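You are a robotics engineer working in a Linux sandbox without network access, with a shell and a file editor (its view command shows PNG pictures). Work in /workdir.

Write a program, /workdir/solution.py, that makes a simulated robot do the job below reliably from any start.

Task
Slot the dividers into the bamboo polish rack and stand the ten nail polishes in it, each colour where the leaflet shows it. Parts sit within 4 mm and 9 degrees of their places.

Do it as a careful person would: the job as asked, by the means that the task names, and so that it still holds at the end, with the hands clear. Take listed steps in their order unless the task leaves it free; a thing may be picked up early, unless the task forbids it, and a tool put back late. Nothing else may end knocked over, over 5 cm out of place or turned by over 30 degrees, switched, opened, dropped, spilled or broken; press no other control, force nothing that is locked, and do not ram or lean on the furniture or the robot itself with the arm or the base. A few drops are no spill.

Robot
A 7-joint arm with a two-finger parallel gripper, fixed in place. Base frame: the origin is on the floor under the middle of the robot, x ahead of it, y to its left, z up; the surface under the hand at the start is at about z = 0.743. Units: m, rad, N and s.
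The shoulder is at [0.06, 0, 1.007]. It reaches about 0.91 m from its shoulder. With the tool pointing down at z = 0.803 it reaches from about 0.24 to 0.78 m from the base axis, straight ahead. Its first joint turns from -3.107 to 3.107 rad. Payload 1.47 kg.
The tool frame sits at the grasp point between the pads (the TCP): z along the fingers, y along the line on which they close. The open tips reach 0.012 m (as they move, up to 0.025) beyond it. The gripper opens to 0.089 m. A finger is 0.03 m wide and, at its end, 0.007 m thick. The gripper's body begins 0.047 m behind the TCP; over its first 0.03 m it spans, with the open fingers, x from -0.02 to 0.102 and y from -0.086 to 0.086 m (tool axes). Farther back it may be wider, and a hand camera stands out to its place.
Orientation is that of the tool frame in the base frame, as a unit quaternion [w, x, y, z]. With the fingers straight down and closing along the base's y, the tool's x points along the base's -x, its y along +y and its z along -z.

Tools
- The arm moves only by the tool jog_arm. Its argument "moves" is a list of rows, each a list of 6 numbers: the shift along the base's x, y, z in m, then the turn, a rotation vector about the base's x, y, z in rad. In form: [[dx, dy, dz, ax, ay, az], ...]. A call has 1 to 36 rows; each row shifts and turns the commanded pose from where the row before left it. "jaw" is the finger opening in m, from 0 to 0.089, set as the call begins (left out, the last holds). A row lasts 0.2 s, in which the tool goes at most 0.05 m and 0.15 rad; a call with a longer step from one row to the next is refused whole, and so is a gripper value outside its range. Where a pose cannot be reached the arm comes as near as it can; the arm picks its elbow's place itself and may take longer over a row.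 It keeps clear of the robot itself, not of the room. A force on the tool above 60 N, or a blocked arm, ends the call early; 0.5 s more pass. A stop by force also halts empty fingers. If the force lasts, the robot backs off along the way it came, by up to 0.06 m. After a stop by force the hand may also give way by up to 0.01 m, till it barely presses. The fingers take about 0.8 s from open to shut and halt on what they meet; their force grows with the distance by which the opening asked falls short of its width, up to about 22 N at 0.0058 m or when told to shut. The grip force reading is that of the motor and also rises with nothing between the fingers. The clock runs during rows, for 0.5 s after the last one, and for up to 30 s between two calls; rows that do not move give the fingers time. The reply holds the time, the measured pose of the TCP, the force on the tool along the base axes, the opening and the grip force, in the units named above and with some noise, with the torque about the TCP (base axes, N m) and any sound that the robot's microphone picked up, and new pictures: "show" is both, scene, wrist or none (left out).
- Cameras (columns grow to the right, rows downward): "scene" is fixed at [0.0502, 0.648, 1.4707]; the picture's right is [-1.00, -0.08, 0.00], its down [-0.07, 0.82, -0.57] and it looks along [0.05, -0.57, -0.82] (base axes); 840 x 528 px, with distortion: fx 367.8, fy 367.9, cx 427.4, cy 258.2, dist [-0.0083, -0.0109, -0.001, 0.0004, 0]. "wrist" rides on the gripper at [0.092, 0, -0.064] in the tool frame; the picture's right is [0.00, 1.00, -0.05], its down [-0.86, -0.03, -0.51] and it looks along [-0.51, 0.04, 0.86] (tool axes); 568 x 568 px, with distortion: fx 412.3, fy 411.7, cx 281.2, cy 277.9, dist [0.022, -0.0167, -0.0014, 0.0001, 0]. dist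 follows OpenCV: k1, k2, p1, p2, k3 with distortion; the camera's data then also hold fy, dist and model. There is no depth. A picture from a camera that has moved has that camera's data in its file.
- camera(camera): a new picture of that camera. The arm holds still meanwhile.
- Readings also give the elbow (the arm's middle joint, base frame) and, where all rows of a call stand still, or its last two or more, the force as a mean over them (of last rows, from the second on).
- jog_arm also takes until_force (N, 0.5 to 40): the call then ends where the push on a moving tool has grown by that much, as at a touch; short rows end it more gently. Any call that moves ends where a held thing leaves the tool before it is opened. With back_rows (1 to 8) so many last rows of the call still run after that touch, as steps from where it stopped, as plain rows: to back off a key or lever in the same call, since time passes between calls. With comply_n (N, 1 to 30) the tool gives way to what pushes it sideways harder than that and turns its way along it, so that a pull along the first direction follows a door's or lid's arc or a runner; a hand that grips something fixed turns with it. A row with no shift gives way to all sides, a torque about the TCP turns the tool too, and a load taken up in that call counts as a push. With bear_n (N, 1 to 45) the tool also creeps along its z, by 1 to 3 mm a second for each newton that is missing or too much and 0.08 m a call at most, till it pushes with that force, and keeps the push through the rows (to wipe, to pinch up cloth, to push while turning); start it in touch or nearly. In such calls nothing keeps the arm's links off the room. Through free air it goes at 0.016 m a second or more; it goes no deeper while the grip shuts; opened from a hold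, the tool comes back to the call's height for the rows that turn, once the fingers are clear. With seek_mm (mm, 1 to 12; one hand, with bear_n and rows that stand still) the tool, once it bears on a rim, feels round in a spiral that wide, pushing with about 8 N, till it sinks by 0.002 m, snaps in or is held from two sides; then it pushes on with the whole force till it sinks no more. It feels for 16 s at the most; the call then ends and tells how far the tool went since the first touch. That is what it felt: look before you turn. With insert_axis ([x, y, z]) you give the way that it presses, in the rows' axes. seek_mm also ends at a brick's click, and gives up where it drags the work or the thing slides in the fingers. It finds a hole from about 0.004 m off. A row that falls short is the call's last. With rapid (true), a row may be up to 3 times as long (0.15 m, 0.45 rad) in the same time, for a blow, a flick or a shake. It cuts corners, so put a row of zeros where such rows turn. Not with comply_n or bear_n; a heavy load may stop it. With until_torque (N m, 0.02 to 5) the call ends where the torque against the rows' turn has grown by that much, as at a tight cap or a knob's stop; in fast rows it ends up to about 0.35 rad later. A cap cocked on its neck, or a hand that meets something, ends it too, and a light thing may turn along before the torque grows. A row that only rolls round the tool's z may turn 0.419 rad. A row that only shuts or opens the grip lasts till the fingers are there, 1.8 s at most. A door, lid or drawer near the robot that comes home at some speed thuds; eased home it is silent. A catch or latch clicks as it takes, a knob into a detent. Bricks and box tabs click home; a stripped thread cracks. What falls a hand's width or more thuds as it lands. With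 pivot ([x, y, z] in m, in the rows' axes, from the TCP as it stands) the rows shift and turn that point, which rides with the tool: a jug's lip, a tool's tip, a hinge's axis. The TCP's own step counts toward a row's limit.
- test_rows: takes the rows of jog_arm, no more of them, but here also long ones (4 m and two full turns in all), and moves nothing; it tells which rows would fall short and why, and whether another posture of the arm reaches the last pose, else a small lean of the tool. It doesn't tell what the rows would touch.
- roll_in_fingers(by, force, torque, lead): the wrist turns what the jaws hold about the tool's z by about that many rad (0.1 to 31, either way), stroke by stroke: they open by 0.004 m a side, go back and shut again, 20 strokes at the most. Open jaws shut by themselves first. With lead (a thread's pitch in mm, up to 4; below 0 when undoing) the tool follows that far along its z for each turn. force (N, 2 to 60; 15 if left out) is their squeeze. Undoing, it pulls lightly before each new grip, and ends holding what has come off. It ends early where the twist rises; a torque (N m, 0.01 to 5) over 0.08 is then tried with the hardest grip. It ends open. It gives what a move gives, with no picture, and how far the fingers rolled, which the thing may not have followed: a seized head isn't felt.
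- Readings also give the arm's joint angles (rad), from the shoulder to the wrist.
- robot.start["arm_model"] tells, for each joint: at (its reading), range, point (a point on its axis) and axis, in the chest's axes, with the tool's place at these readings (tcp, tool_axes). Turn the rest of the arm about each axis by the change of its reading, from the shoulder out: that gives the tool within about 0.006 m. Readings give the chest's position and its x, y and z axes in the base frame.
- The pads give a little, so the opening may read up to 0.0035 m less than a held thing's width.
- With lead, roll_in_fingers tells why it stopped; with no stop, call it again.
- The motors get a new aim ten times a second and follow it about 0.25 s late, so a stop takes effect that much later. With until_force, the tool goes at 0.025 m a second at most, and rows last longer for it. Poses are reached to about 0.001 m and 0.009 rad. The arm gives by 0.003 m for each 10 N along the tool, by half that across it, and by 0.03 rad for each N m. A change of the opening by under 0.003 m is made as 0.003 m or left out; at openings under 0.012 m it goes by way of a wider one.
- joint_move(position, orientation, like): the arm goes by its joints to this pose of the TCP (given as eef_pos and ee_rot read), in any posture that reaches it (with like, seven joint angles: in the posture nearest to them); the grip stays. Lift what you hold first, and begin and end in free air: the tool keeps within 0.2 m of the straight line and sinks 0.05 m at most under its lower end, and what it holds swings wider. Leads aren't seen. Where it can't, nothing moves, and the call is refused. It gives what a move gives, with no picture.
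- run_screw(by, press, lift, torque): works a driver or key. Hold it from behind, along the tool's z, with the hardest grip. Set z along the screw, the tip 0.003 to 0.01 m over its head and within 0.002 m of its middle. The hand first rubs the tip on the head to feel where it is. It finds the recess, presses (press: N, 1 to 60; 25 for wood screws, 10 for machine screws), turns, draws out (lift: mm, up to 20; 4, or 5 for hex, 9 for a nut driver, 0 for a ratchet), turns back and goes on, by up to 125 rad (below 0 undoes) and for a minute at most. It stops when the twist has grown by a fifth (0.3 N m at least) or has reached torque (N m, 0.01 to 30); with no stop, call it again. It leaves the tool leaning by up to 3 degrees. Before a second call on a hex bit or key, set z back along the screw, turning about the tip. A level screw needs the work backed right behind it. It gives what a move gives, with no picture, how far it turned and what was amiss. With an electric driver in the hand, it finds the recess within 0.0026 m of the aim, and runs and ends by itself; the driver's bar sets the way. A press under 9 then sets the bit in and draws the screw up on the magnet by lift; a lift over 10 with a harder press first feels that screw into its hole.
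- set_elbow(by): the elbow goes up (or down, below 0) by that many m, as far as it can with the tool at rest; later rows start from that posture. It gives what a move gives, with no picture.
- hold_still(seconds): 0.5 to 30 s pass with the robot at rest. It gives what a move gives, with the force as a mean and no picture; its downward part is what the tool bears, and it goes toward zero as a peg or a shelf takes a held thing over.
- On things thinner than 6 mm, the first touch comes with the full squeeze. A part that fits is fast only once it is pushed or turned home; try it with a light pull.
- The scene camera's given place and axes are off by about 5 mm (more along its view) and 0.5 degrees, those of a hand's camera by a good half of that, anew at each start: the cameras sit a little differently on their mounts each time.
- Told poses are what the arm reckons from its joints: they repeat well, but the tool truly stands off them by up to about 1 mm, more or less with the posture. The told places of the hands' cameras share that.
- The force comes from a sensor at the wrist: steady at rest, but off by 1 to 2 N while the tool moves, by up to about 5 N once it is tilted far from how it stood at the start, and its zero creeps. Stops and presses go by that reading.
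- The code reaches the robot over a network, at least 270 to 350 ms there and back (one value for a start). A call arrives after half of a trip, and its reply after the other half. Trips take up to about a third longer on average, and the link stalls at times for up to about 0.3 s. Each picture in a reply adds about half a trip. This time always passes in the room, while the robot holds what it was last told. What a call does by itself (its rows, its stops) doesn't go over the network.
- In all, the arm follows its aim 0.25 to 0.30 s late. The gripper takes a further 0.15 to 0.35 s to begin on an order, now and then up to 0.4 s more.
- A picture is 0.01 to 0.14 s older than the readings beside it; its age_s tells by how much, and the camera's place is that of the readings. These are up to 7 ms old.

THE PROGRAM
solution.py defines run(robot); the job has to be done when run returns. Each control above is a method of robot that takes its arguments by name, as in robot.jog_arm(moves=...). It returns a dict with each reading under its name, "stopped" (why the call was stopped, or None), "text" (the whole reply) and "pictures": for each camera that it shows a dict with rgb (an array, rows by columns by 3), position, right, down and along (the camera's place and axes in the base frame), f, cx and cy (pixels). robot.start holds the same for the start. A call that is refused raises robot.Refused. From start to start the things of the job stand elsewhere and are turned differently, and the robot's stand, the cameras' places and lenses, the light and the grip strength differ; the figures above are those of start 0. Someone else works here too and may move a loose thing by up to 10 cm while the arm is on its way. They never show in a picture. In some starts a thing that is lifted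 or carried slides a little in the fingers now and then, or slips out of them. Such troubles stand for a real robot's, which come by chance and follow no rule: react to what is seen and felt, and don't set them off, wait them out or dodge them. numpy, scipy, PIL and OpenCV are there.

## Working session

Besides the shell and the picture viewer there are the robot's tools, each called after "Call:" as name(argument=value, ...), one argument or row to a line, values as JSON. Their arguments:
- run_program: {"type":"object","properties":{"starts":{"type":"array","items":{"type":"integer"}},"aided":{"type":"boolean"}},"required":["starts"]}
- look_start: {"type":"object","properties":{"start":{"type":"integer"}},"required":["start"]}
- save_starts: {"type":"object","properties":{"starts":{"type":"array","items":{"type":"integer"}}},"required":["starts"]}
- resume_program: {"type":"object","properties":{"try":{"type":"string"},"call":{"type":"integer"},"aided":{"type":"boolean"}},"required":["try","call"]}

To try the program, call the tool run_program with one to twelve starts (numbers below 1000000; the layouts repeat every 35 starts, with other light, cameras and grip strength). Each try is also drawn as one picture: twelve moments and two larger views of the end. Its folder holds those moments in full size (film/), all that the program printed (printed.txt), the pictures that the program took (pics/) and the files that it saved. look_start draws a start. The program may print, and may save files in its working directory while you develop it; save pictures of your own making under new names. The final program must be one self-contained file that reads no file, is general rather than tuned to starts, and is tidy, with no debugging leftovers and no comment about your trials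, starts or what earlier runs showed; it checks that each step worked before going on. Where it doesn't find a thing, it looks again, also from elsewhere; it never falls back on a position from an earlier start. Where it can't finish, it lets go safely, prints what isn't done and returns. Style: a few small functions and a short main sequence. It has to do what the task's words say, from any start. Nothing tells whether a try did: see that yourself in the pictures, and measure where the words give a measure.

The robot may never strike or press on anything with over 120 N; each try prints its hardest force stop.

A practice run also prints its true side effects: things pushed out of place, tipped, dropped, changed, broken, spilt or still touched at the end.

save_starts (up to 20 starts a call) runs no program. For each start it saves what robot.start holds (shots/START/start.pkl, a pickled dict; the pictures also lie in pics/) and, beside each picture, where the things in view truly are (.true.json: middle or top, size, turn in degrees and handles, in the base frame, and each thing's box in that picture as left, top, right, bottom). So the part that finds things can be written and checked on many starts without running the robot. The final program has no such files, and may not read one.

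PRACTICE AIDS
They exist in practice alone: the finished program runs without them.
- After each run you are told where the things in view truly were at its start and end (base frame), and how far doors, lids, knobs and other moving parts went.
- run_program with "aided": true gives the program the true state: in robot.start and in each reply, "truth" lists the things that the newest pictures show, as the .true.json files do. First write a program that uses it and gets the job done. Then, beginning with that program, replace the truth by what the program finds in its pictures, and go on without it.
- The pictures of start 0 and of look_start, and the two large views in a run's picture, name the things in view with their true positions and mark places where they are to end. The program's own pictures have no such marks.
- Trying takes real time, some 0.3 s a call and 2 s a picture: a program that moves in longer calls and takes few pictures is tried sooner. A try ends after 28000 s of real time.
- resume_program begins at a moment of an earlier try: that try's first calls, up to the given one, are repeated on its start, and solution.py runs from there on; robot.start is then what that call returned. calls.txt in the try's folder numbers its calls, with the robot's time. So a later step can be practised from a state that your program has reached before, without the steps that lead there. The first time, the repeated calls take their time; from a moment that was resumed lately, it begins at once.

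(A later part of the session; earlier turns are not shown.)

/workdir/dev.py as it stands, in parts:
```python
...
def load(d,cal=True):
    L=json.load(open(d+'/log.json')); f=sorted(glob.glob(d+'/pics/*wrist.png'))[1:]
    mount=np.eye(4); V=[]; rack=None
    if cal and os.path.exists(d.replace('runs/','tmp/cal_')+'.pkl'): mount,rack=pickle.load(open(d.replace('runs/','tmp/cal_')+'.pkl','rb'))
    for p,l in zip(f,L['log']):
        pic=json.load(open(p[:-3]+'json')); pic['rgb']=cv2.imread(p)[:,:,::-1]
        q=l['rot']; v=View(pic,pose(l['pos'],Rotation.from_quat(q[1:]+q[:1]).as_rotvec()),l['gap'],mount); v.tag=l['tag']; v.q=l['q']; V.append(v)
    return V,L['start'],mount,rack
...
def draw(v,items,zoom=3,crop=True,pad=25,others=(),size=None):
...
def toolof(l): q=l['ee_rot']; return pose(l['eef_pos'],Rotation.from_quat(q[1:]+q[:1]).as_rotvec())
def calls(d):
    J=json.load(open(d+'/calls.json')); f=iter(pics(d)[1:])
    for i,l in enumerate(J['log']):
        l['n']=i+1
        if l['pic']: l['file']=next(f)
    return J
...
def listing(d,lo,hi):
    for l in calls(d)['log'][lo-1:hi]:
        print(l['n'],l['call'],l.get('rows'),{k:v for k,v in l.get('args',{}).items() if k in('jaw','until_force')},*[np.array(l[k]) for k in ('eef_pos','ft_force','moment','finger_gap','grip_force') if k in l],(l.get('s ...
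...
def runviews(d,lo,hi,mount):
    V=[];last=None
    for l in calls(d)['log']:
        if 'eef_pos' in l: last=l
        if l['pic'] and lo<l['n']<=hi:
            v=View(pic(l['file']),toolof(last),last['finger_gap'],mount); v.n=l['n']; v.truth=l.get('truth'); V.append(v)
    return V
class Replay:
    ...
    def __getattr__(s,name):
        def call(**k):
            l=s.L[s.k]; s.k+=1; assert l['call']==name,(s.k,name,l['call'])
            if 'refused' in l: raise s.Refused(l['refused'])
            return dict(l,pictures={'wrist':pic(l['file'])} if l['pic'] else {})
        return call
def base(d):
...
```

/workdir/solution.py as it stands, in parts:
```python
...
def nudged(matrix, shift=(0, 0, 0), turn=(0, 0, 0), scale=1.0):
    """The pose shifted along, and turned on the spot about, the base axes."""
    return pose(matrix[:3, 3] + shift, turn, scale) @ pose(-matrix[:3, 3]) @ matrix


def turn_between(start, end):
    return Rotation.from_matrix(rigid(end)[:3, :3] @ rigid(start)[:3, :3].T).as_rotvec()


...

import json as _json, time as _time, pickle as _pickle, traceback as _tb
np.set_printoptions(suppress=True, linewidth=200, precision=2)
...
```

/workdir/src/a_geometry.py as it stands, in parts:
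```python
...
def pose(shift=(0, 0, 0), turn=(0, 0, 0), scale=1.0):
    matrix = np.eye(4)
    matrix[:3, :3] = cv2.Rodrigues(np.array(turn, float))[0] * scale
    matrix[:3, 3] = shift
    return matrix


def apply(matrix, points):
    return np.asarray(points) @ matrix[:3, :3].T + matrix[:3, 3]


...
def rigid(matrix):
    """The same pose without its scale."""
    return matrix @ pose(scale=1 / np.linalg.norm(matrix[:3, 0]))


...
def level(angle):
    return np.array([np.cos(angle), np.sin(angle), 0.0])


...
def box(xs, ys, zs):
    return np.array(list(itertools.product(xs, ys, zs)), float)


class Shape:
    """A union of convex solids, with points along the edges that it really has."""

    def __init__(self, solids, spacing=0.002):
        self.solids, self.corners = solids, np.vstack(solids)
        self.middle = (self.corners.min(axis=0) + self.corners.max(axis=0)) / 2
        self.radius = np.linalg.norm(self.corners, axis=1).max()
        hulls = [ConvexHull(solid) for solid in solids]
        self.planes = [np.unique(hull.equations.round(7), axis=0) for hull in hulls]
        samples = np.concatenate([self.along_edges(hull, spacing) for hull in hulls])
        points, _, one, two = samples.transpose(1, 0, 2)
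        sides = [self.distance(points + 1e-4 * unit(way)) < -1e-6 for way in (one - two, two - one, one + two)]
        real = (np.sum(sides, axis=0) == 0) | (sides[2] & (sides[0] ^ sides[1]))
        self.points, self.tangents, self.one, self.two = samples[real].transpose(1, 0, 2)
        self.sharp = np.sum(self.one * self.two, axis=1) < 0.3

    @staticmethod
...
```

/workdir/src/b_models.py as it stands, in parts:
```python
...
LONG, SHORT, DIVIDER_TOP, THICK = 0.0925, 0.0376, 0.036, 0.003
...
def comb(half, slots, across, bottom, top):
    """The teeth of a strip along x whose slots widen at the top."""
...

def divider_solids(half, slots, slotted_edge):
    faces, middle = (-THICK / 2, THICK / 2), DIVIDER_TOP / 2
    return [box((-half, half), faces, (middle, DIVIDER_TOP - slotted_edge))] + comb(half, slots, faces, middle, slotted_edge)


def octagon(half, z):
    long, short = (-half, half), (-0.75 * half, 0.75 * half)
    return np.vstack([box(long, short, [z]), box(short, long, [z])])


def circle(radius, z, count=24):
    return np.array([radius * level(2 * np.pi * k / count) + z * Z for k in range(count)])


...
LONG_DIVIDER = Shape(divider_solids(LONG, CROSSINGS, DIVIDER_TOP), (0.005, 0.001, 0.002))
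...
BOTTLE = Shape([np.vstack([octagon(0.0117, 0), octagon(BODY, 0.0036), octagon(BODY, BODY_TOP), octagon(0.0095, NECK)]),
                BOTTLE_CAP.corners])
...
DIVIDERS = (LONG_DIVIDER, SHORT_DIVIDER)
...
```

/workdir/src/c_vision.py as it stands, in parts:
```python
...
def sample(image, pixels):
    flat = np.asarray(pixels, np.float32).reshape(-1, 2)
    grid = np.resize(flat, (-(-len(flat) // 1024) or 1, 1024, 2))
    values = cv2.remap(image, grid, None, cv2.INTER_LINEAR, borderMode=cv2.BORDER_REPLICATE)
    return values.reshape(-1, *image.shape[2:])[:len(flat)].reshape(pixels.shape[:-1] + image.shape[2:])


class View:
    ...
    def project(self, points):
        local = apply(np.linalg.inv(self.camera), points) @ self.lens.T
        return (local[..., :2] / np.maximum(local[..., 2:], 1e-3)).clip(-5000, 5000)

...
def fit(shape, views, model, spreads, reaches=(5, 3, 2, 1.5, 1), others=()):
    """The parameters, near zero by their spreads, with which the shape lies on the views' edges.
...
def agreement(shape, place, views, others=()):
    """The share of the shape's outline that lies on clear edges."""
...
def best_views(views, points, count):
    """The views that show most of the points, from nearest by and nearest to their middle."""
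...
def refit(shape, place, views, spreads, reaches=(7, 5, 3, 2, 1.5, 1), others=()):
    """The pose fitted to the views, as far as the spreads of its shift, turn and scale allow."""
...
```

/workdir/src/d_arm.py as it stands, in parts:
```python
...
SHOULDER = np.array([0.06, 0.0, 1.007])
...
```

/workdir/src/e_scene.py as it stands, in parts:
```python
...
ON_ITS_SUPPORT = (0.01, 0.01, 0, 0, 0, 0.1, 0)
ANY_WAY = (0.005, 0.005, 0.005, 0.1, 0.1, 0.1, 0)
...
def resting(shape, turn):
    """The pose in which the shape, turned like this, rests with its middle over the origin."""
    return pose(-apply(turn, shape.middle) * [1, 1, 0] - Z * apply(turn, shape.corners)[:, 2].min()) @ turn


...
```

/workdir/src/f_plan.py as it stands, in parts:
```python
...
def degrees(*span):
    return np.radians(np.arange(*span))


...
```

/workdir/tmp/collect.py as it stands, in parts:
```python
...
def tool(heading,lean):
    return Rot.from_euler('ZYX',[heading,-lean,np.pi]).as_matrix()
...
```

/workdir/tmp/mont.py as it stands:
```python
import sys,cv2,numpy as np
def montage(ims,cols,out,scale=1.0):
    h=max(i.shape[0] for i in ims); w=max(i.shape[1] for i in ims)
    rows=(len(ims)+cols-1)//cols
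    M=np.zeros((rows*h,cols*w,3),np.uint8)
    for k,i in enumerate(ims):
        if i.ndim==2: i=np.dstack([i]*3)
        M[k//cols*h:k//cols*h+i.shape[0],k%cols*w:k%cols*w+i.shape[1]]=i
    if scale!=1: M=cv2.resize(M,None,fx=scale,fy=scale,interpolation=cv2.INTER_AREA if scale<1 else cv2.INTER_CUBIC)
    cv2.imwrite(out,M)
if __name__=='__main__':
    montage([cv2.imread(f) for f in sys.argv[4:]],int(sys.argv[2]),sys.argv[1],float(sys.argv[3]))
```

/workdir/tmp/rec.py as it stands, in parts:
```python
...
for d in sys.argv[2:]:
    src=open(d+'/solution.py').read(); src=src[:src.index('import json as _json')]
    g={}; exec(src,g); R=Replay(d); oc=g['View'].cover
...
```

```bash
cd /workdir && grep feel runs/012_start148/trace.txt | head -11; cat > tmp/t13.py <<'E'
exec(open('/workdir/dev.py').read())
H=pickle.load(open('tmp/h1.pkl','rb')); ims=[]
for d,n,k,h in [H[0],H[2]]:
    m,sc=base(d); v=runviews(d,n-1,n,m)[0]
    for dz in (0,-.004,-.008):
        ims.append(draw(v,[(LONG_DIVIDER,v.tool@h@pose(Z*dz))],zoom=2.6,pad=22))
montage(ims,6,'tmp/m.jpg')
np.set_printoptions(precision=4)
for n in (99,103,107,111,115,119,123,127,131): listing(d,n,n)
print(calls(d)['log'][98]['stopped'])
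E
python3 tmp/t13.py
```

```text
  feel 1.1 [-0.5, 0.1, 0.0]
  feel 24.6 [-0.3, 0.2, 2.1]
  feel 24.8 [0.0, 0.0, 0.7]
  feel 21.7 [-0.7, 0.2, 0.7]
  feel 24.6 [-0.4, -0.3, 0.2]
  feel 22.0 [0.0, 0.2, 0.5]
  feel 24.9 [-0.2, 0.4, 0.7]
  feel 21.8 [-0.3, -0.1, 0.5]
  feel 24.8 [-0.5, 0.0, 0.4]
  feel 21.7 [-0.4, 0.4, 0.2]
  feel 9.6 [-0.3, -0.2, 1.4]
99 jog_arm 17 {'until_force': 4.0} [ 0.6399 -0.1433  0.8224] [-0.3  0.2  2.1] [-0.27 -0.04  0.01] 0.0033 24.8 stopped in row 11: the force on the tool
103 jog_arm 16 {'until_force': 4.0} [ 0.6403 -0.1418  0.8225] [0.  0.  0.7] [ 0.05 -0.03  0.01] 0.0033 24.8 stopped in row 11: the force on the tool
107 jog_arm 16 {'until_force': 4.0} [ 0.6406 -0.1455  0.8194] [-0.7  0.2  0.7] [-0.03  0.    0.03] 0.0033 25.1 stopped in row 11: the force on the tool
111 jog_arm 17 {'until_force': 4.0} [ 0.64   -0.142   0.8223] [-0.4 -0.3  0.2] [ 0.03 -0.01  0.02] 0.0033 25.2 stopped in row 11: the force on the tool
115 jog_arm 16 {'until_force': 4.0} [ 0.6402 -0.1454  0.8198] [0.  0.2 0.5] [-0.09  0.    0.02] 0.0033 25.5 stopped in row 11: the force on the tool
119 jog_arm 17 {'until_force': 4.0} [ 0.6392 -0.1403  0.8226] [-0.2  0.4  0.7] [-0.01 -0.03  0.02] 0.0033 25.0 stopped in row 11: the force on the tool
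123 jog_arm 16 {'until_force': 4.0} [ 0.64   -0.1465  0.8196] [-0.3 -0.1  0.5] [0.07 0.   0.03] 0.0033 25.2 stopped in row 11: the force on the tool
127 jog_arm 16 {'until_force': 4.0} [ 0.6406 -0.1409  0.8225] [-0.5  0.   0.4] [ 0.02 -0.02  0.02] 0.0033 24.5 stopped in row 10: the force on the tool
131 jog_arm 16 {'until_force': 4.0} [ 0.6407 -0.1487  0.8194] [-0.4  0.4  0.2] [-0.08 -0.04  0.03] 0.0033 25.3 stopped in row 11: the force on the tool
stopped in row 11: the force on the tool changed by as much as was asked; the commanded pose now lies on the row's line, as far along as the tool got
```

View /workdir/tmp/m.jpg

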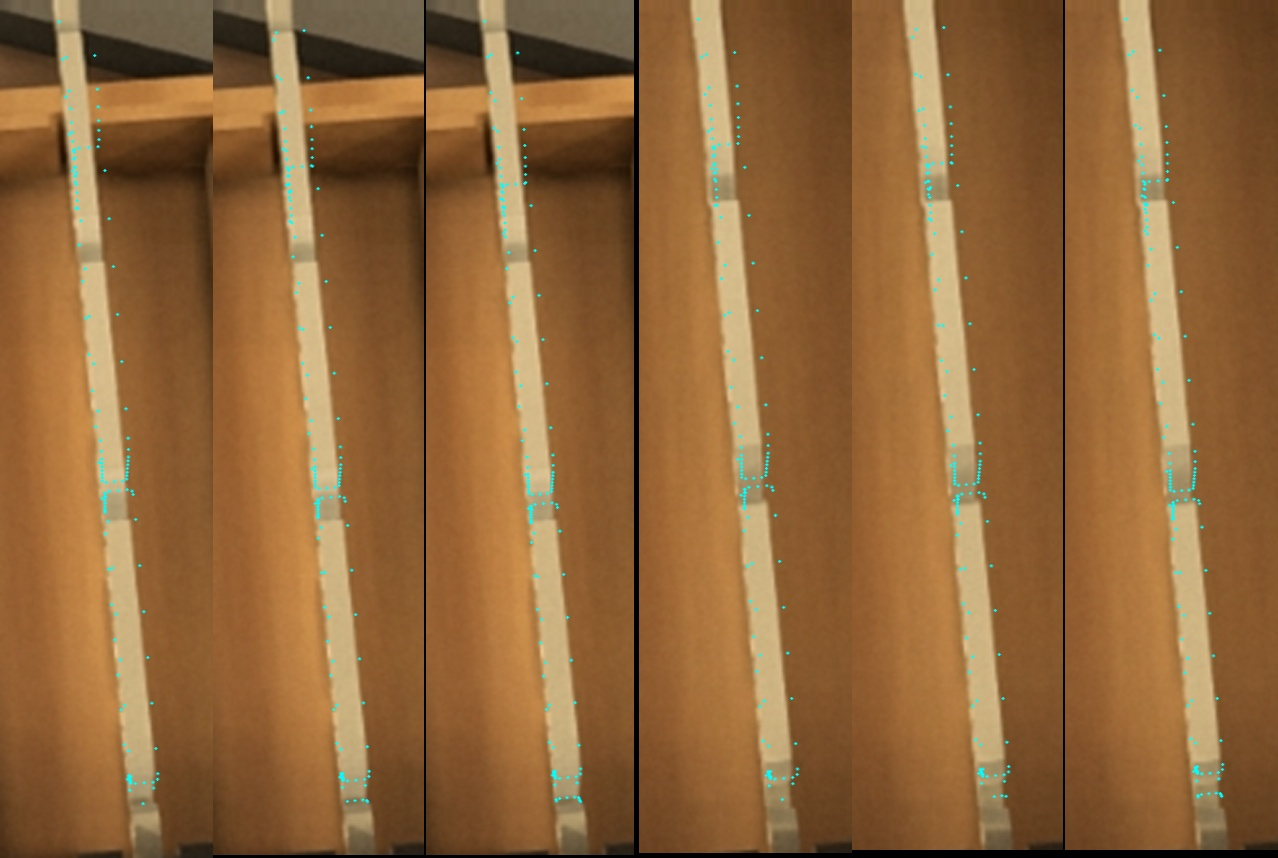

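```bash
cd /workdir && cat > tmp/rec2.py <<'E'
exec(open('/workdir/dev.py').read())
d=sys.argv[1]; out=[]
src=open(d+'/solution.py').read(); src=src[:src.index('import json as _json')]
g={}; exec(src,g); R=Replay(d)
class W:
    start=R.start; Refused=R.Refused
    def __getattr__(s,n):
        def c(**k):
            r=getattr(R,n)(**k); out.append((n,k,{a:b for a,b in r.items() if a!='pictures'})); return r
        return c
g['run'](W()); pickle.dump(out,open('tmp/mv_%s.pkl'%d[-3:],'wb'))
E
python3 tmp/rec2.py runs/012_start171 & python3 tmp/rec2.py runs/012_start140; wait
cat > tmp/t14.py <<'E'
exec(open('/workdir/dev.py').read())
np.set_printoptions(precision=1)
for s in (171,140):
    C=None; E=[]
    for n,k,r in pickle.load(open('tmp/mv_%d.pkl'%s,'rb')):
        if n=='camera': continue
        if n=='joint_move': C=toolof(dict(eef_pos=k['position'],ee_rot=k['orientation'])); mv=np.zeros(6)
        elif C is None: continue
        else:
            mv=np.sum(k['moves'],0)
            for row in k['moves']: C=nudged(C,row[:3],row[3:])
        if r['stopped']: C=None; continue
        T=toolof(r); e=np.r_[(T-C)[:3,3],turn_between(C,T)]*1000; E.append((r['n'],n,e,'until_force' in k))
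        if s==171 and 102<r['n']<146: print(r['n'],n[:5],r['rows'],'F' if 'until_force' in k else ' ',mv[:3]*1000,e)
    P=[(a[2],b[2]) for a,b in zip(E,E[1:]) if b[3]]; A,B=np.array(P).transpose(1,0,2)
    print(len(A),B.mean(0),B.std(0).round(2).tolist(),(B-A).mean(0),(B-A).std(0).round(2).tolist())
E
python3 tmp/t14.py
```

```text
The dividers and the ten polishes sit in the rack as the leaflet shows them.
The dividers and the ten polishes sit in the rack as the leaflet shows them.
104 joint 0   [0. 0. 0.] [ 0.2 -0.1 -0.1 -0.3 -5.9  1.8]
105 jog_a 1   [-0.2  0.1  0.1] [ 0.3 -0.  -0.1  1.7 -1.9  1.2]
107 jog_a 4   [ -0.3  -0.2 -70. ] [ 0.2 -0.4 -0.4  1.8  2.9  0.7]
109 jog_a 1   [ 0.2  0.5 -4.6] [ 0.2  0.2  0.5  2.6 -1.5  0.9]
110 jog_a 12 F [ -0.   -0.6 -35.9] [-0.2  0.  -0.1  2.5 -7.4  3.7]
111 jog_a 1   [0. 0. 0.] [0.  0.  0.  4.5 2.5 3.2]
112 jog_a 5   [ 0.2  0.2 20.5] [-0.1 -0.2  0.2  4.9 -4.1 -2.8]
113 jog_a 6   [  0.   0. 111.] [-0.2 -0.6 -0.3  3.1 -3.3 -3. ]
114 joint 0   [0. 0. 0.] [ 0.  -0.1 -0.3 -3.  -1.  -0.8]
115 jog_a 1   [-0.   0.1  0.3] [ 0.2 -0.2  0.3 -3.9 -1.4  0.1]
117 jog_a 5   [ -0.3   0.5 -83.6] [-0.3 -0.2 -0.7  1.5 -1.8 -4.3]
119 jog_a 1   [ 0.8 -0.2 -2. ] [-0.3  0.3 -0.2 -1.2 -0.3  1.7]
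125 joint 0   [0. 0. 0.] [ 0.1  0.9  0.3 -2.9 -2.8 -2.1]
126 jog_a 1   [-0.1 -0.9 -0.3] [ 0.2  0.   0.  -3.5 -4.   3. ]
128 jog_a 4   [ -0.4   0.5 -69.7] [ 0.8  0.2  0.3 -2.2  2.2 -1.5]
130 jog_a 1   [-0.5 -0.4 -5.2] [-0.5 -0.3  0.6 -2.4  0.4 -2.9]
131 jog_a 12 F [  1.2   0.5 -35.3] [-0.5 -0.6  0.8 -2.3 -1.4 -6.2]
132 jog_a 1   [0. 0. 0.] [-0.5 -0.6  0.9 -1.2 -1.7  3.9]
133 jog_a 4   [ 0.   0.3 19.7] [ 0.1 -0.4  0.5  0.1  4.5  0.2]
134 jog_a 6   [  0.    0.  111.5] [-0.2 -1.1  1.1 -0.1  4.6  2. ]
135 joint 0   [0. 0. 0.] [-0.3  0.2 -0.4 -2.8 -1.  -4.7]
136 jog_a 1   [ 0.3 -0.2  0.4] [ 0.4 -0.7  0.2  2.2 -3.2  2.9]
138 jog_a 5   [ -1.    1.  -83.6] [-0.   0.3  0.5 -3.  -2.9 -0.9]
140 jog_a 1   [ 0.5 -0.8 -3.3] [ 0.4 -0.4  0.3  0.7 -3.8 -5.4]
23 [ 0.   0.   0.   0.  -0.9  0.5] [0.48, 0.49, 0.76, 2.76, 2.84, 3.07] [ 0.   0.  -0.  -0.  -1.2 -0.1] [0.48, 0.56, 0.84, 3.98, 2.98, 3.06]
19 [ 0.  -0.   0.2  0.6  0.1  0.2] [0.47, 0.41, 0.85, 3.04, 2.38, 3.0] [ 0.  -0.1  0.2  1.5 -0.7 -0.7] [0.54, 0.38, 0.8, 2.84, 2.13, 3.41]
```

```bash
cd /workdir && cat > tmp/t15.py <<'E'
exec(open('/workdir/dev.py').read())
d='runs/012_start148'; m,sc=base(d); ims=[]
V=runviews(d,139,259,m); c=np.array([.685,-.508,.756])
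for v in best_views(V,c+circle(.1,0),2):
    x,y=v.project(c).astype(int); ims.append(cv2.resize(cv2.getRectSubPix(v.rgb[:,:,::-1].copy(),(260,260),(int(x),int(y))),None,fx=2.4,fy=2.4,interpolation=cv2.INTER_CUBIC))
V=runviews(d,545,600,m); c=np.array([.634,-.182,.751])
for v in best_views(V,c+circle(.04,0),1):
    x,y=v.project(c).astype(int); ims.append(cv2.resize(cv2.getRectSubPix(v.rgb[:,:,::-1].copy(),(260,260),(int(x),int(y))),None,fx=2.4,fy=2.4,interpolation=cv2.INTER_CUBIC))
V=runviews(d,545,640,m); c=np.array([.66,.06,.751])
for v in best_views(V,c+circle(.04,0),1):
    x,y=v.project(c).astype(int); ims.append(cv2.resize(cv2.getRectSubPix(v.rgb[:,:,::-1].copy(),(260,260),(int(x),int(y))),None,fx=2.4,fy=2.4,interpolation=cv2.INTER_CUBIC))
montage(ims,2,'tmp/m.jpg')
E
python3 tmp/t15.py
```

```text
(no output)
```

View /workdir/tmp/m.jpg

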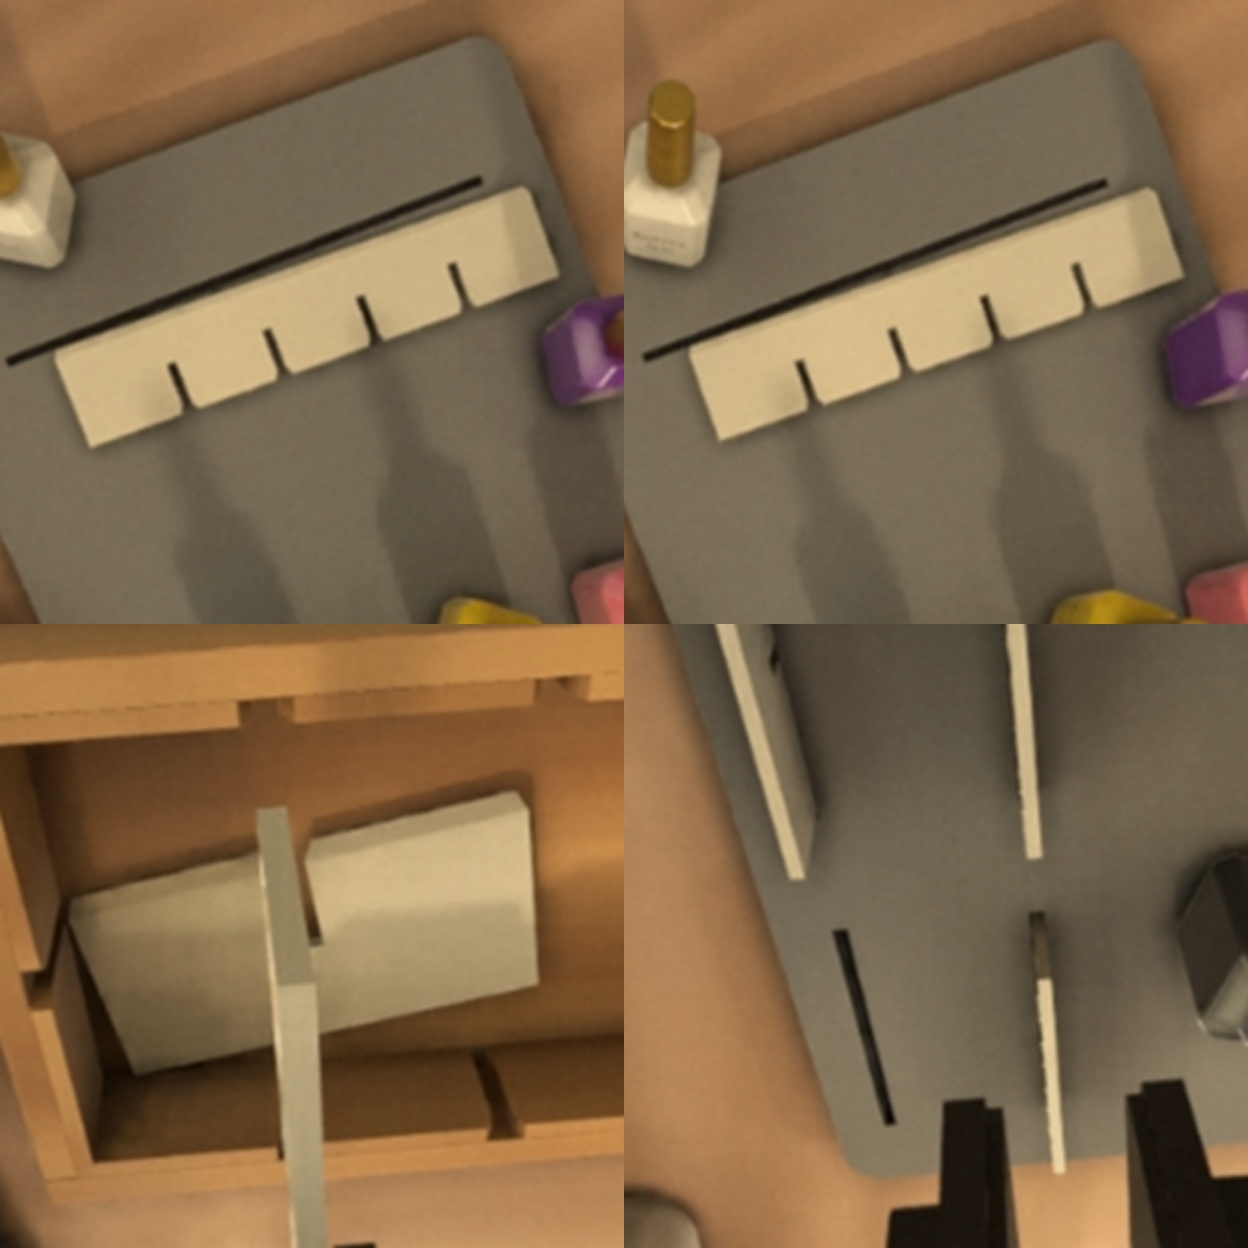

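```bash
cd /workdir && python3 - <<'E'
p='src/b_models.py'; s=open(p).read()
a=s.index('def divider_solids'); b=s.index('def octagon')
s=s[:a]+'''def divider_solids(half, slots, slotted_edge):
    """A slotted strip whose lower edge tapers."""
    faces, middle, edge = (-THICK / 2, THICK / 2), DIVIDER_TOP / 2, np.array([half - 0.001, 0.0005, 0])
    solids = [box((-half, half), faces, (middle, DIVIDER_TOP - slotted_edge))] + comb(half, slots, faces, middle, slotted_edge)
    return [np.vstack([solid.clip((-1, -1, 0.003)), solid[solid[:, 2] == 0].clip(-edge, edge)]) for solid in solids]


'''+s[b:]
s=s.replace('''KIT = {''','''IN_HAND = {BOTTLE: BOTTLE, **{shape: Shape(shape.solids, (0.02, 0.0007, 0.02)) for shape in DIVIDERS}}
KIT = {''')
open(p,'w').write(s)
p='src/a_geometry.py'; s=open(p).read()
s=s.replace("axis=1) < 0.3\n","axis=1) < 0.4\n"); open(p,'w').write(s)
E
cat > tmp/t11.py <<'E'
exec(open('/workdir/dev.py').read())
def seen_in_hand(view, shape, held):
    shape, pads = IN_HAND[shape], Z * 0.018
    spreads = np.array([0.001, 0.0007, 0.002, 0.02, 0.1 if shape is BOTTLE else 0.005])
    def slid(x): return view.tool @ pose(x[:3] + pads, Y * x[3]) @ pose(-pads) @ held @ pose(turn=Z * x[4])
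    def fitted(start):
        return start + fit(shape, [view], lambda x, _: (slid(start + x), view.camera), spreads, (8, 5, 3, 2, 1.5))
    starts=[np.r_[-rigid(held)[:3,2]*slide, turn*(shape is not BOTTLE), 3*turn*(shape is BOTTLE)] for slide in (0, 0.003, 0.006) for turn in np.arange(-4,5)*0.03]
    xs=[fitted(s) for s in starts]
    sc=[agreement(shape,slid(x),[view])-0.01*np.linalg.norm(x/spreads) for x in xs]
    print(np.round(np.sort(sc)[::-1][[0,3,8,15]]*100),round(sc[4]*100),end=' ')
    return np.linalg.inv(view.tool) @ slid(xs[np.argmax(sc)])
ims=[]
np.set_printoptions(precision=1,legacy='1.25')
for d,n,k,h in pickle.load(open('tmp/h1.pkl','rb'))+pickle.load(open('tmp/h2.pkl','rb')):
    m,sc=base(d); v=runviews(d,n-1,n,m)[0]; S=globals()[k]; t0=time.time()
    r=seen_in_hand(v,S,h); print(d[-3:],n,k[:2],apply(h,S.middle)[0].round(3),(v.tool@r-v.tool@h)[:3,3]@rigid(v.tool@h)[:3,:3]*1000,np.degrees(turn_between(h,r)),'%.1f'%(time.time()-t0))
    if (d[-3:],n) in [('148',95),('148',101),('171',95),('171',116),('140',173),('140',194)]: ims.append(draw(v,[(IN_HAND[S],v.tool@r)],zoom=2.4,pad=22))
montage(ims[:6],6,'tmp/m.jpg')
E
python3 tmp/t11.py
```

```text
[48. 44. 42. 41.] 40 148 95 LO 0.058 [  6.1  -0.5 -10.9] [ 0.  -7.2 -0.1] 0.2
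[49. 47. 41. 39.] 41 148 97 LO 0.058 [  7.1   0.2 -12.4] [ 0.  -8.8 -0.1] 0.2
[59. 55. 53. 44.] 51 148 101 LO 0.058 [  5.1  -0.6 -10.2] [ 0.  -7.8 -0. ] 0.2
[59. 55. 50. 44.] 48 148 105 LO 0.058 [  4.5  -0.3 -10.3] [-0.  -7.7  0.1] 0.2
[62. 60. 54. 48.] 49 148 109 LO 0.058 [ 3.7 -0.5 -8.5] [ 0.  -6.8 -0. ] 0.2
[61. 59. 54. 48.] 48 148 113 LO 0.058 [ 3.6 -0.  -8.7] [-0.  -6.8  0. ] 0.2
[61. 59. 56. 47.] 56 148 117 LO 0.058 [ 3.8 -0.5 -8.8] [ 0.  -6.9 -0. ] 0.2
[62. 61. 56. 46.] 46 148 121 LO 0.058 [ 4.4 -0.1 -9.3] [-0.  -7.1  0. ] 0.2
[60. 59. 53. 46.] 50 148 125 LO 0.058 [ 3.8 -0.1 -8.9] [-0.  -6.9  0. ] 0.2
[61. 59. 54. 46.] 46 148 129 LO 0.058 [ 3.9 -0.4 -8.7] [ 0.  -6.8 -0. ] 0.2
[63. 62. 59. 56.] 63 171 95 LO -0.002 [-0.3 -0.1  1. ] [ 0.  -0.2 -0.2] 0.2
[63. 63. 62. 57.] 63 171 97 LO -0.002 [-0.4 -0.2  1.2] [ 0.  -0.2 -0.2] 0.2
[57. 56. 53. 41.] 57 171 116 SH 0.022 [-0.4  0.3  0.3] [ 0.  -0.4  0.1] 0.1
[58. 57. 48. 43.] 58 171 118 SH 0.022 [-0.5  0.6  0.5] [ 0.  -0.3  0.1] 0.1
[55. 54. 51. 42.] 55 171 137 SH 0.022 [ 0.4  0.2 -0. ] [ 0.  -0.   0.1] 0.1
[60. 59. 57. 45.] 60 171 139 SH 0.022 [ 0.1  0.4 -0.1] [ 0.  -0.3  0.1] 0.1
[53. 52. 47. 39.] 53 171 158 SH 0.022 [-0.8  0.2  0.5] [ 0.  -0.5  0. ] 0.1
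[58. 57. 47. 42.] 58 171 160 SH 0.022 [-0.9  0.1  0.8] [ 0.  -0.6  0.1] 0.1
[53. 49. 48. 38.] 48 171 179 SH 0.022 [ 0.4 -0.1  1.7] [ 0.  -0.4  0. ] 0.1
[59. 58. 48. 42.] 59 171 181 SH 0.022 [ 0.4 -0.3  0.9] [ 0.  -0.1  0.1] 0.1
[67. 65. 65. 62.] 65 140 173 LO -0.0 [-2.4  0.2 -2.3] [-0.   2.7 -0.1] 0.2
[68. 67. 66. 65.] 66 140 175 LO -0.0 [-2.1 -0.2 -2.5] [-0.   2.6 -0.1] 0.2
[60. 59. 54. 45.] 60 140 194 SH 0.022 [-0.5 -0.1  0.3] [ 0.  -0.5  0.1] 0.1
[62. 61. 56. 47.] 62 140 196 SH 0.022 [-0.3 -0.2  1.2] [-0.  -0.8 -0. ] 0.1
[61. 60. 53. 44.] 61 140 215 SH 0.022 [0.5 0.  0.4] [ 0.  -0.4  0.1] 0.1
[61. 60. 56. 46.] 60 140 217 SH 0.022 [0.3 0.1 1.6] [ 0.  -0.6  0. ] 0.1
[58. 57. 53. 44.] 58 140 236 SH 0.029 [1.1 0.6 1. ] [-0.   1.6 -0.1] 0.1
[62. 61. 58. 47.] 62 140 238 SH 0.029 [-0.2 -0.2  0.9] [ 0.  -0.1  0. ] 0.1
[57. 56. 54. 42.] 57 140 257 SH 0.022 [-0.2  0.2 -0.1] [ 0.  -0.4  0.1] 0.1
[61. 61. 58. 47.] 61 140 259 SH 0.022 [-0.1 -0.1 -0.3] [ 0.  -0.5  0. ] 0.1
```

```bash
cd /workdir && cat > tmp/t16.py <<'E'
exec(open('/workdir/dev.py').read())
d='runs/012_start148'; m,sc=base(d)
V=runviews(d,139,390,m); c=np.array([.685,-.508,.756]); near=best_views(V,c+circle(.1,0),8)
best=max([refit(LONG_DIVIDER,pose(c*[1,1,0]+Z*(sc.table+.0153),Z*np.radians(a),sc.scale)@resting(LONG_DIVIDER,pose(turn=X*np.pi/2)),near,ANY_WAY) for a in (74,254)],key=lambda p:agreement(LONG_DIVIDER,p,near))
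print(agreement(LONG_DIVIDER,best,near))
xs,zs=np.arange(-.1,.1,.00016),np.arange(.041,-.005,-.00016); face=np.sign(best[2,1])*THICK/2
G=np.stack(np.broadcast_arrays(xs[None],face,zs[:,None]),-1)
im=np.mean([sample(v.rgb.astype(np.float32),v.project(apply(refit(LONG_DIVIDER,best,[v],ON_ITS_SUPPORT),G))) for v in near],0)[:,:,::-1].astype(np.uint8).copy()
for s in LONG_DIVIDER.solids:
    h=cv2.convexHull(np.c_[(s[:,0]+.1)/.00016,(.041-s[:,2])/.00016].round().astype(np.int32)); cv2.polylines(im,[h],True,(255,255,0),1)
ims=[im]
for d,n,k,h in pickle.load(open('tmp/h1.pkl','rb'))+pickle.load(open('tmp/h2.pkl','rb')):
    if (d[-3:],n) in [('171',95),('140',173)]:
        m,sc=base(d); v=runviews(d,n-1,n,m)[0]; o=draw(v,[(IN_HAND[LONG_DIVIDER],v.tool@h)],zoom=4,pad=14); ims.append(np.rot90(o)[:,:1250].copy())
montage(ims,1,'tmp/m.jpg')
E
python3 tmp/t16.py
```

```text
0.8929006105885542
```

View /workdir/tmp/m.jpg

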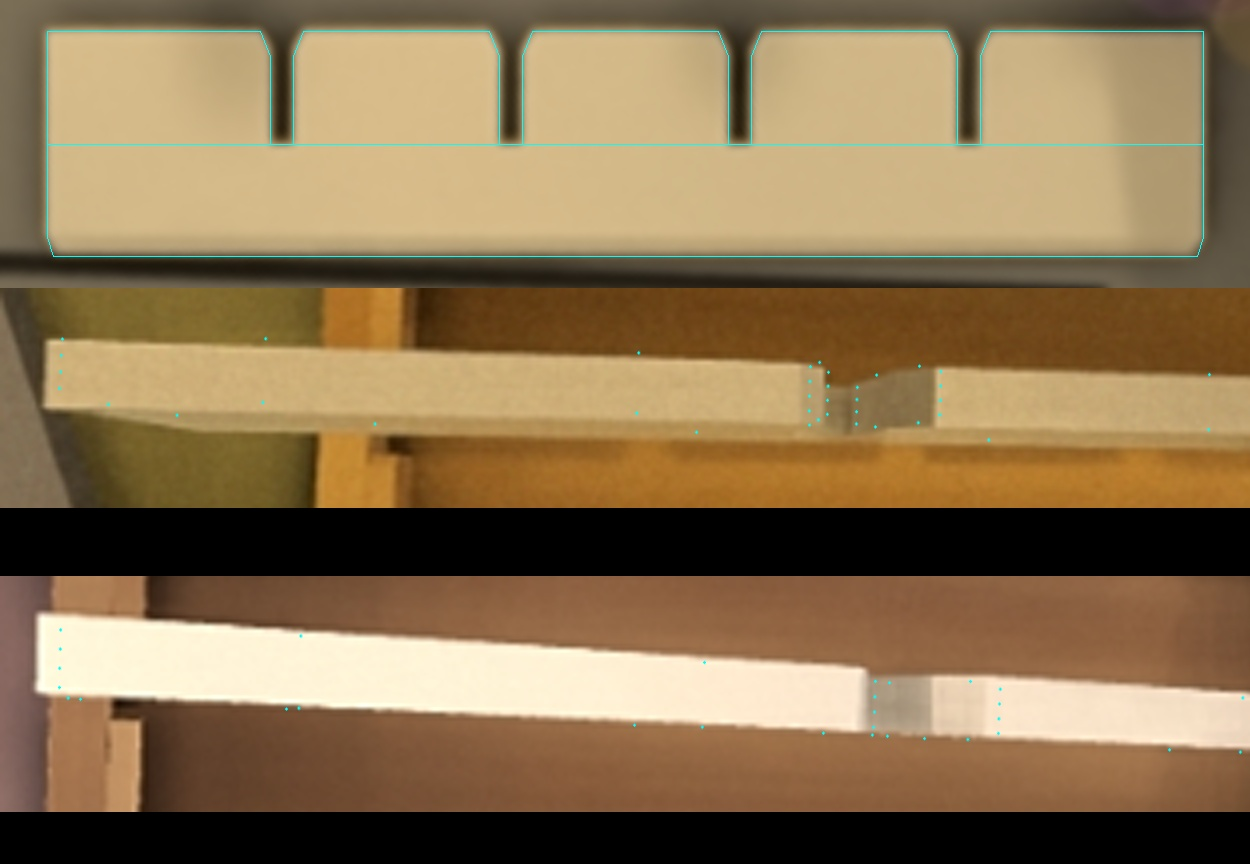

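```bash
cd /workdir && sed -i 's/def __init__(self, solids, spacing=0.002):/def __init__(self, solids, spacing=0.002, crease=0.4):/; s/axis=1) < 0.4$/axis=1) < crease/' src/a_geometry.py && sed -i 's/(0.02, 0.0007, 0.02))/(0.02, 0.0007, 0.02), 0.99)/' src/b_models.py && python3 - <<'E'
p='/workdir/tmp/t11.py'; s=open(p).read()
s=s.replace("view.camera), spreads, (8, 5, 3, 2, 1.5))","view.camera), spreads*[1,1,.5,.3,1], (6, 4, 3, 2, 1.5))").replace("np.arange(-4,5)*0.03","np.arange(-9,10)*0.02").replace("(0, 0.003, 0.006)","(0, 0.002, 0.004, 0.006)").replace("sc[4]","sc[9]").replace("-0.01*np","-0.012*np")
open(p,'w').write(s)
E
python3 tmp/t11.py
```

```text
[44. 43. 41. 40.] 33 148 95 LO 0.058 [ 5.6 -0.5 -9.8] [ 0.1 -5.8 -0.1] 0.5
[44. 42. 41. 39.] 37 148 97 LO 0.058 [ 5.7  0.1 -9.3] [ 0.  -5.8 -0.1] 0.5
[53. 52. 51. 48.] 42 148 101 LO 0.058 [  5.2  -0.6 -10.1] [ 0. -8. -0.] 0.5
[53. 52. 50. 47.] 42 148 105 LO 0.058 [  4.1  -0.3 -10. ] [-0.  -7.2  0. ] 0.5
[55. 53. 51. 48.] 46 148 109 LO 0.058 [ 3.8 -0.5 -8.3] [ 0.  -6.8 -0. ] 0.5
[55. 54. 51. 49.] 49 148 113 LO 0.058 [ 3.6 -0.1 -8.4] [-0.  -6.8  0. ] 0.5
[54. 53. 50. 48.] 45 148 117 LO 0.058 [ 3.6 -0.5 -9. ] [ 0.  -6.7 -0. ] 0.5
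[56. 55. 53. 50.] 48 148 121 LO 0.058 [ 4.2 -0.1 -9.4] [ 0.  -6.7 -0. ] 0.5
[53. 52. 49. 47.] 46 148 125 LO 0.058 [ 3.8 -0.1 -8.7] [-0.  -6.9  0. ] 0.5
[54. 53. 50. 48.] 47 148 129 LO 0.058 [ 3.9 -0.4 -8.5] [ 0.  -6.8 -0. ] 0.5
[58. 57. 54. 51.] 58 171 95 LO -0.002 [-0.4 -0.1  0.7] [ 0.  -0.  -0.2] 0.4
[59. 57. 54. 51.] 59 171 97 LO -0.002 [-0.5 -0.2  0.9] [ 0.   0.  -0.2] 0.4
[61. 57. 52. 48.] 61 171 116 SH 0.022 [-0.3  0.3 -0. ] [ 0.  -0.1  0.1] 0.3
[62. 59. 50. 46.] 62 171 118 SH 0.022 [-0.5  0.6  0.2] [ 0.  -0.   0.1] 0.3
[59. 56. 49. 47.] 59 171 137 SH 0.022 [0.6 0.2 0.1] [0.  0.1 0.1] 0.3
[63. 60. 57. 47.] 63 171 139 SH 0.022 [ 0.3  0.4 -0.2] [ 0.  -0.1  0.1] 0.3
[56. 48. 47. 44.] 56 171 158 SH 0.022 [-0.8  0.1 -0. ] [ 0.  -0.2  0. ] 0.3
[61. 58. 48. 46.] 61 171 160 SH 0.022 [-0.8  0.1  1. ] [ 0.  -0.8  0.1] 0.3
[58. 48. 46. 42.] 58 171 179 SH 0.022 [ 0.6 -0.   0.7] [0.  0.1 0.1] 0.3
[62. 60. 51. 47.] 62 171 181 SH 0.022 [ 0.4 -0.3  0.7] [0.  0.1 0.1] 0.3
[66. 65. 65. 61.] 66 140 173 LO -0.0 [-0.7  0.2  0.4] [-0.   0.  -0.1] 0.4
[67. 67. 65. 61.] 67 140 175 LO -0.0 [ 0.7 -0.2  2.1] [ 0.  -2.  -0.1] 0.4
[62. 58. 49. 49.] 62 140 194 SH 0.022 [-0.4 -0.1 -0. ] [ 0.  -0.1  0. ] 0.3
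[64. 61. 58. 50.] 64 140 196 SH 0.022 [-0.4 -0.2  0.1] [ 0.  -0.1  0. ] 0.3
[63. 58. 50. 48.] 63 140 215 SH 0.022 [0.3 0.  0.1] [ 0.  -0.1  0.1] 0.3
[63. 59. 53. 48.] 63 140 217 SH 0.022 [0.3 0.1 0.5] [0.  0.1 0. ] 0.3
[64. 58. 55. 47.] 64 140 236 SH 0.029 [-0.5  0.6  0.7] [-0.   0.1 -0. ] 0.3
[65. 63. 57. 50.] 65 140 238 SH 0.029 [-0.2 -0.2  0.5] [0.  0.1 0. ] 0.3
[60. 58. 50. 47.] 60 140 257 SH 0.022 [-0.   0.2 -0.2] [ 0.  -0.1  0.1] 0.3
[64. 62. 58. 50.] 64 140 259 SH 0.022 [ 0.1 -0.1 -0.4] [ 0.  -0.2  0. ] 0.3
```

```bash
cd /workdir && python3 - <<'E'
exec(open('/workdir/dev.py').read())
for n in range(35):
    f=glob.glob('shots/%d/**/*scene*.true.json'%n,recursive=True)
    if not f: continue
    T=json.load(open(f[0])); T=T if isinstance(T,list) else T.get('things',T)
    o=[]
    for t in T:
        c=np.array(t['centre'])-SHOULDER; u=level(np.radians(t['yaw'])); w=np.cross(Z,u)
        if 'rack' in t['name']: o+=['rack long %.3f/%.3f short %.3f/%.3f'%(abs(c@w),abs(c@u),abs(c@u)+.055*t['size'][2]/.034,abs(c@w))]*int(max(abs(c@w),abs(c@u)+.055)>.66)
        if 'long' in t['name'] and abs(c@w)>.67: o.append('long %.3f/%.3f'%(abs(c@w),abs(c@u)))
        if 'short' in t['name'] and abs(c@w)>.67: o.append('short %.3f/%.3f'%(abs(c@w),abs(c@u)))
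    if o: print(n,o)
E
```

```text
3 ['rack long 0.050/0.620 short 0.675/0.050', 'short 0.679/0.011', 'short 0.680/0.119']
8 ['long 0.751/0.315']
9 ['short 0.690/0.014', 'short 0.690/0.132']
11 ['rack long 0.160/0.620 short 0.678/0.160', 'short 0.697/0.126', 'short 0.698/0.009']
12 ['long 0.711/0.304', 'short 0.693/0.192', 'short 0.692/0.084']
16 ['rack long 0.182/0.640 short 0.695/0.182']
20 ['rack long 0.073/0.669 short 0.727/0.073', 'short 0.700/0.185', 'short 0.699/0.067']
21 ['long 0.676/0.128']
22 ['long 0.691/0.146']
24 ['short 0.673/0.111', 'short 0.673/0.005']
26 ['long 0.727/0.167', 'short 0.699/0.202', 'short 0.698/0.086']
27 ['long 0.689/0.358', 'short 0.689/0.254', 'short 0.690/0.141']
32 ['rack long 0.110/0.638 short 0.696/0.110', 'long 0.720/0.285', 'short 0.703/0.182', 'short 0.704/0.064']
```

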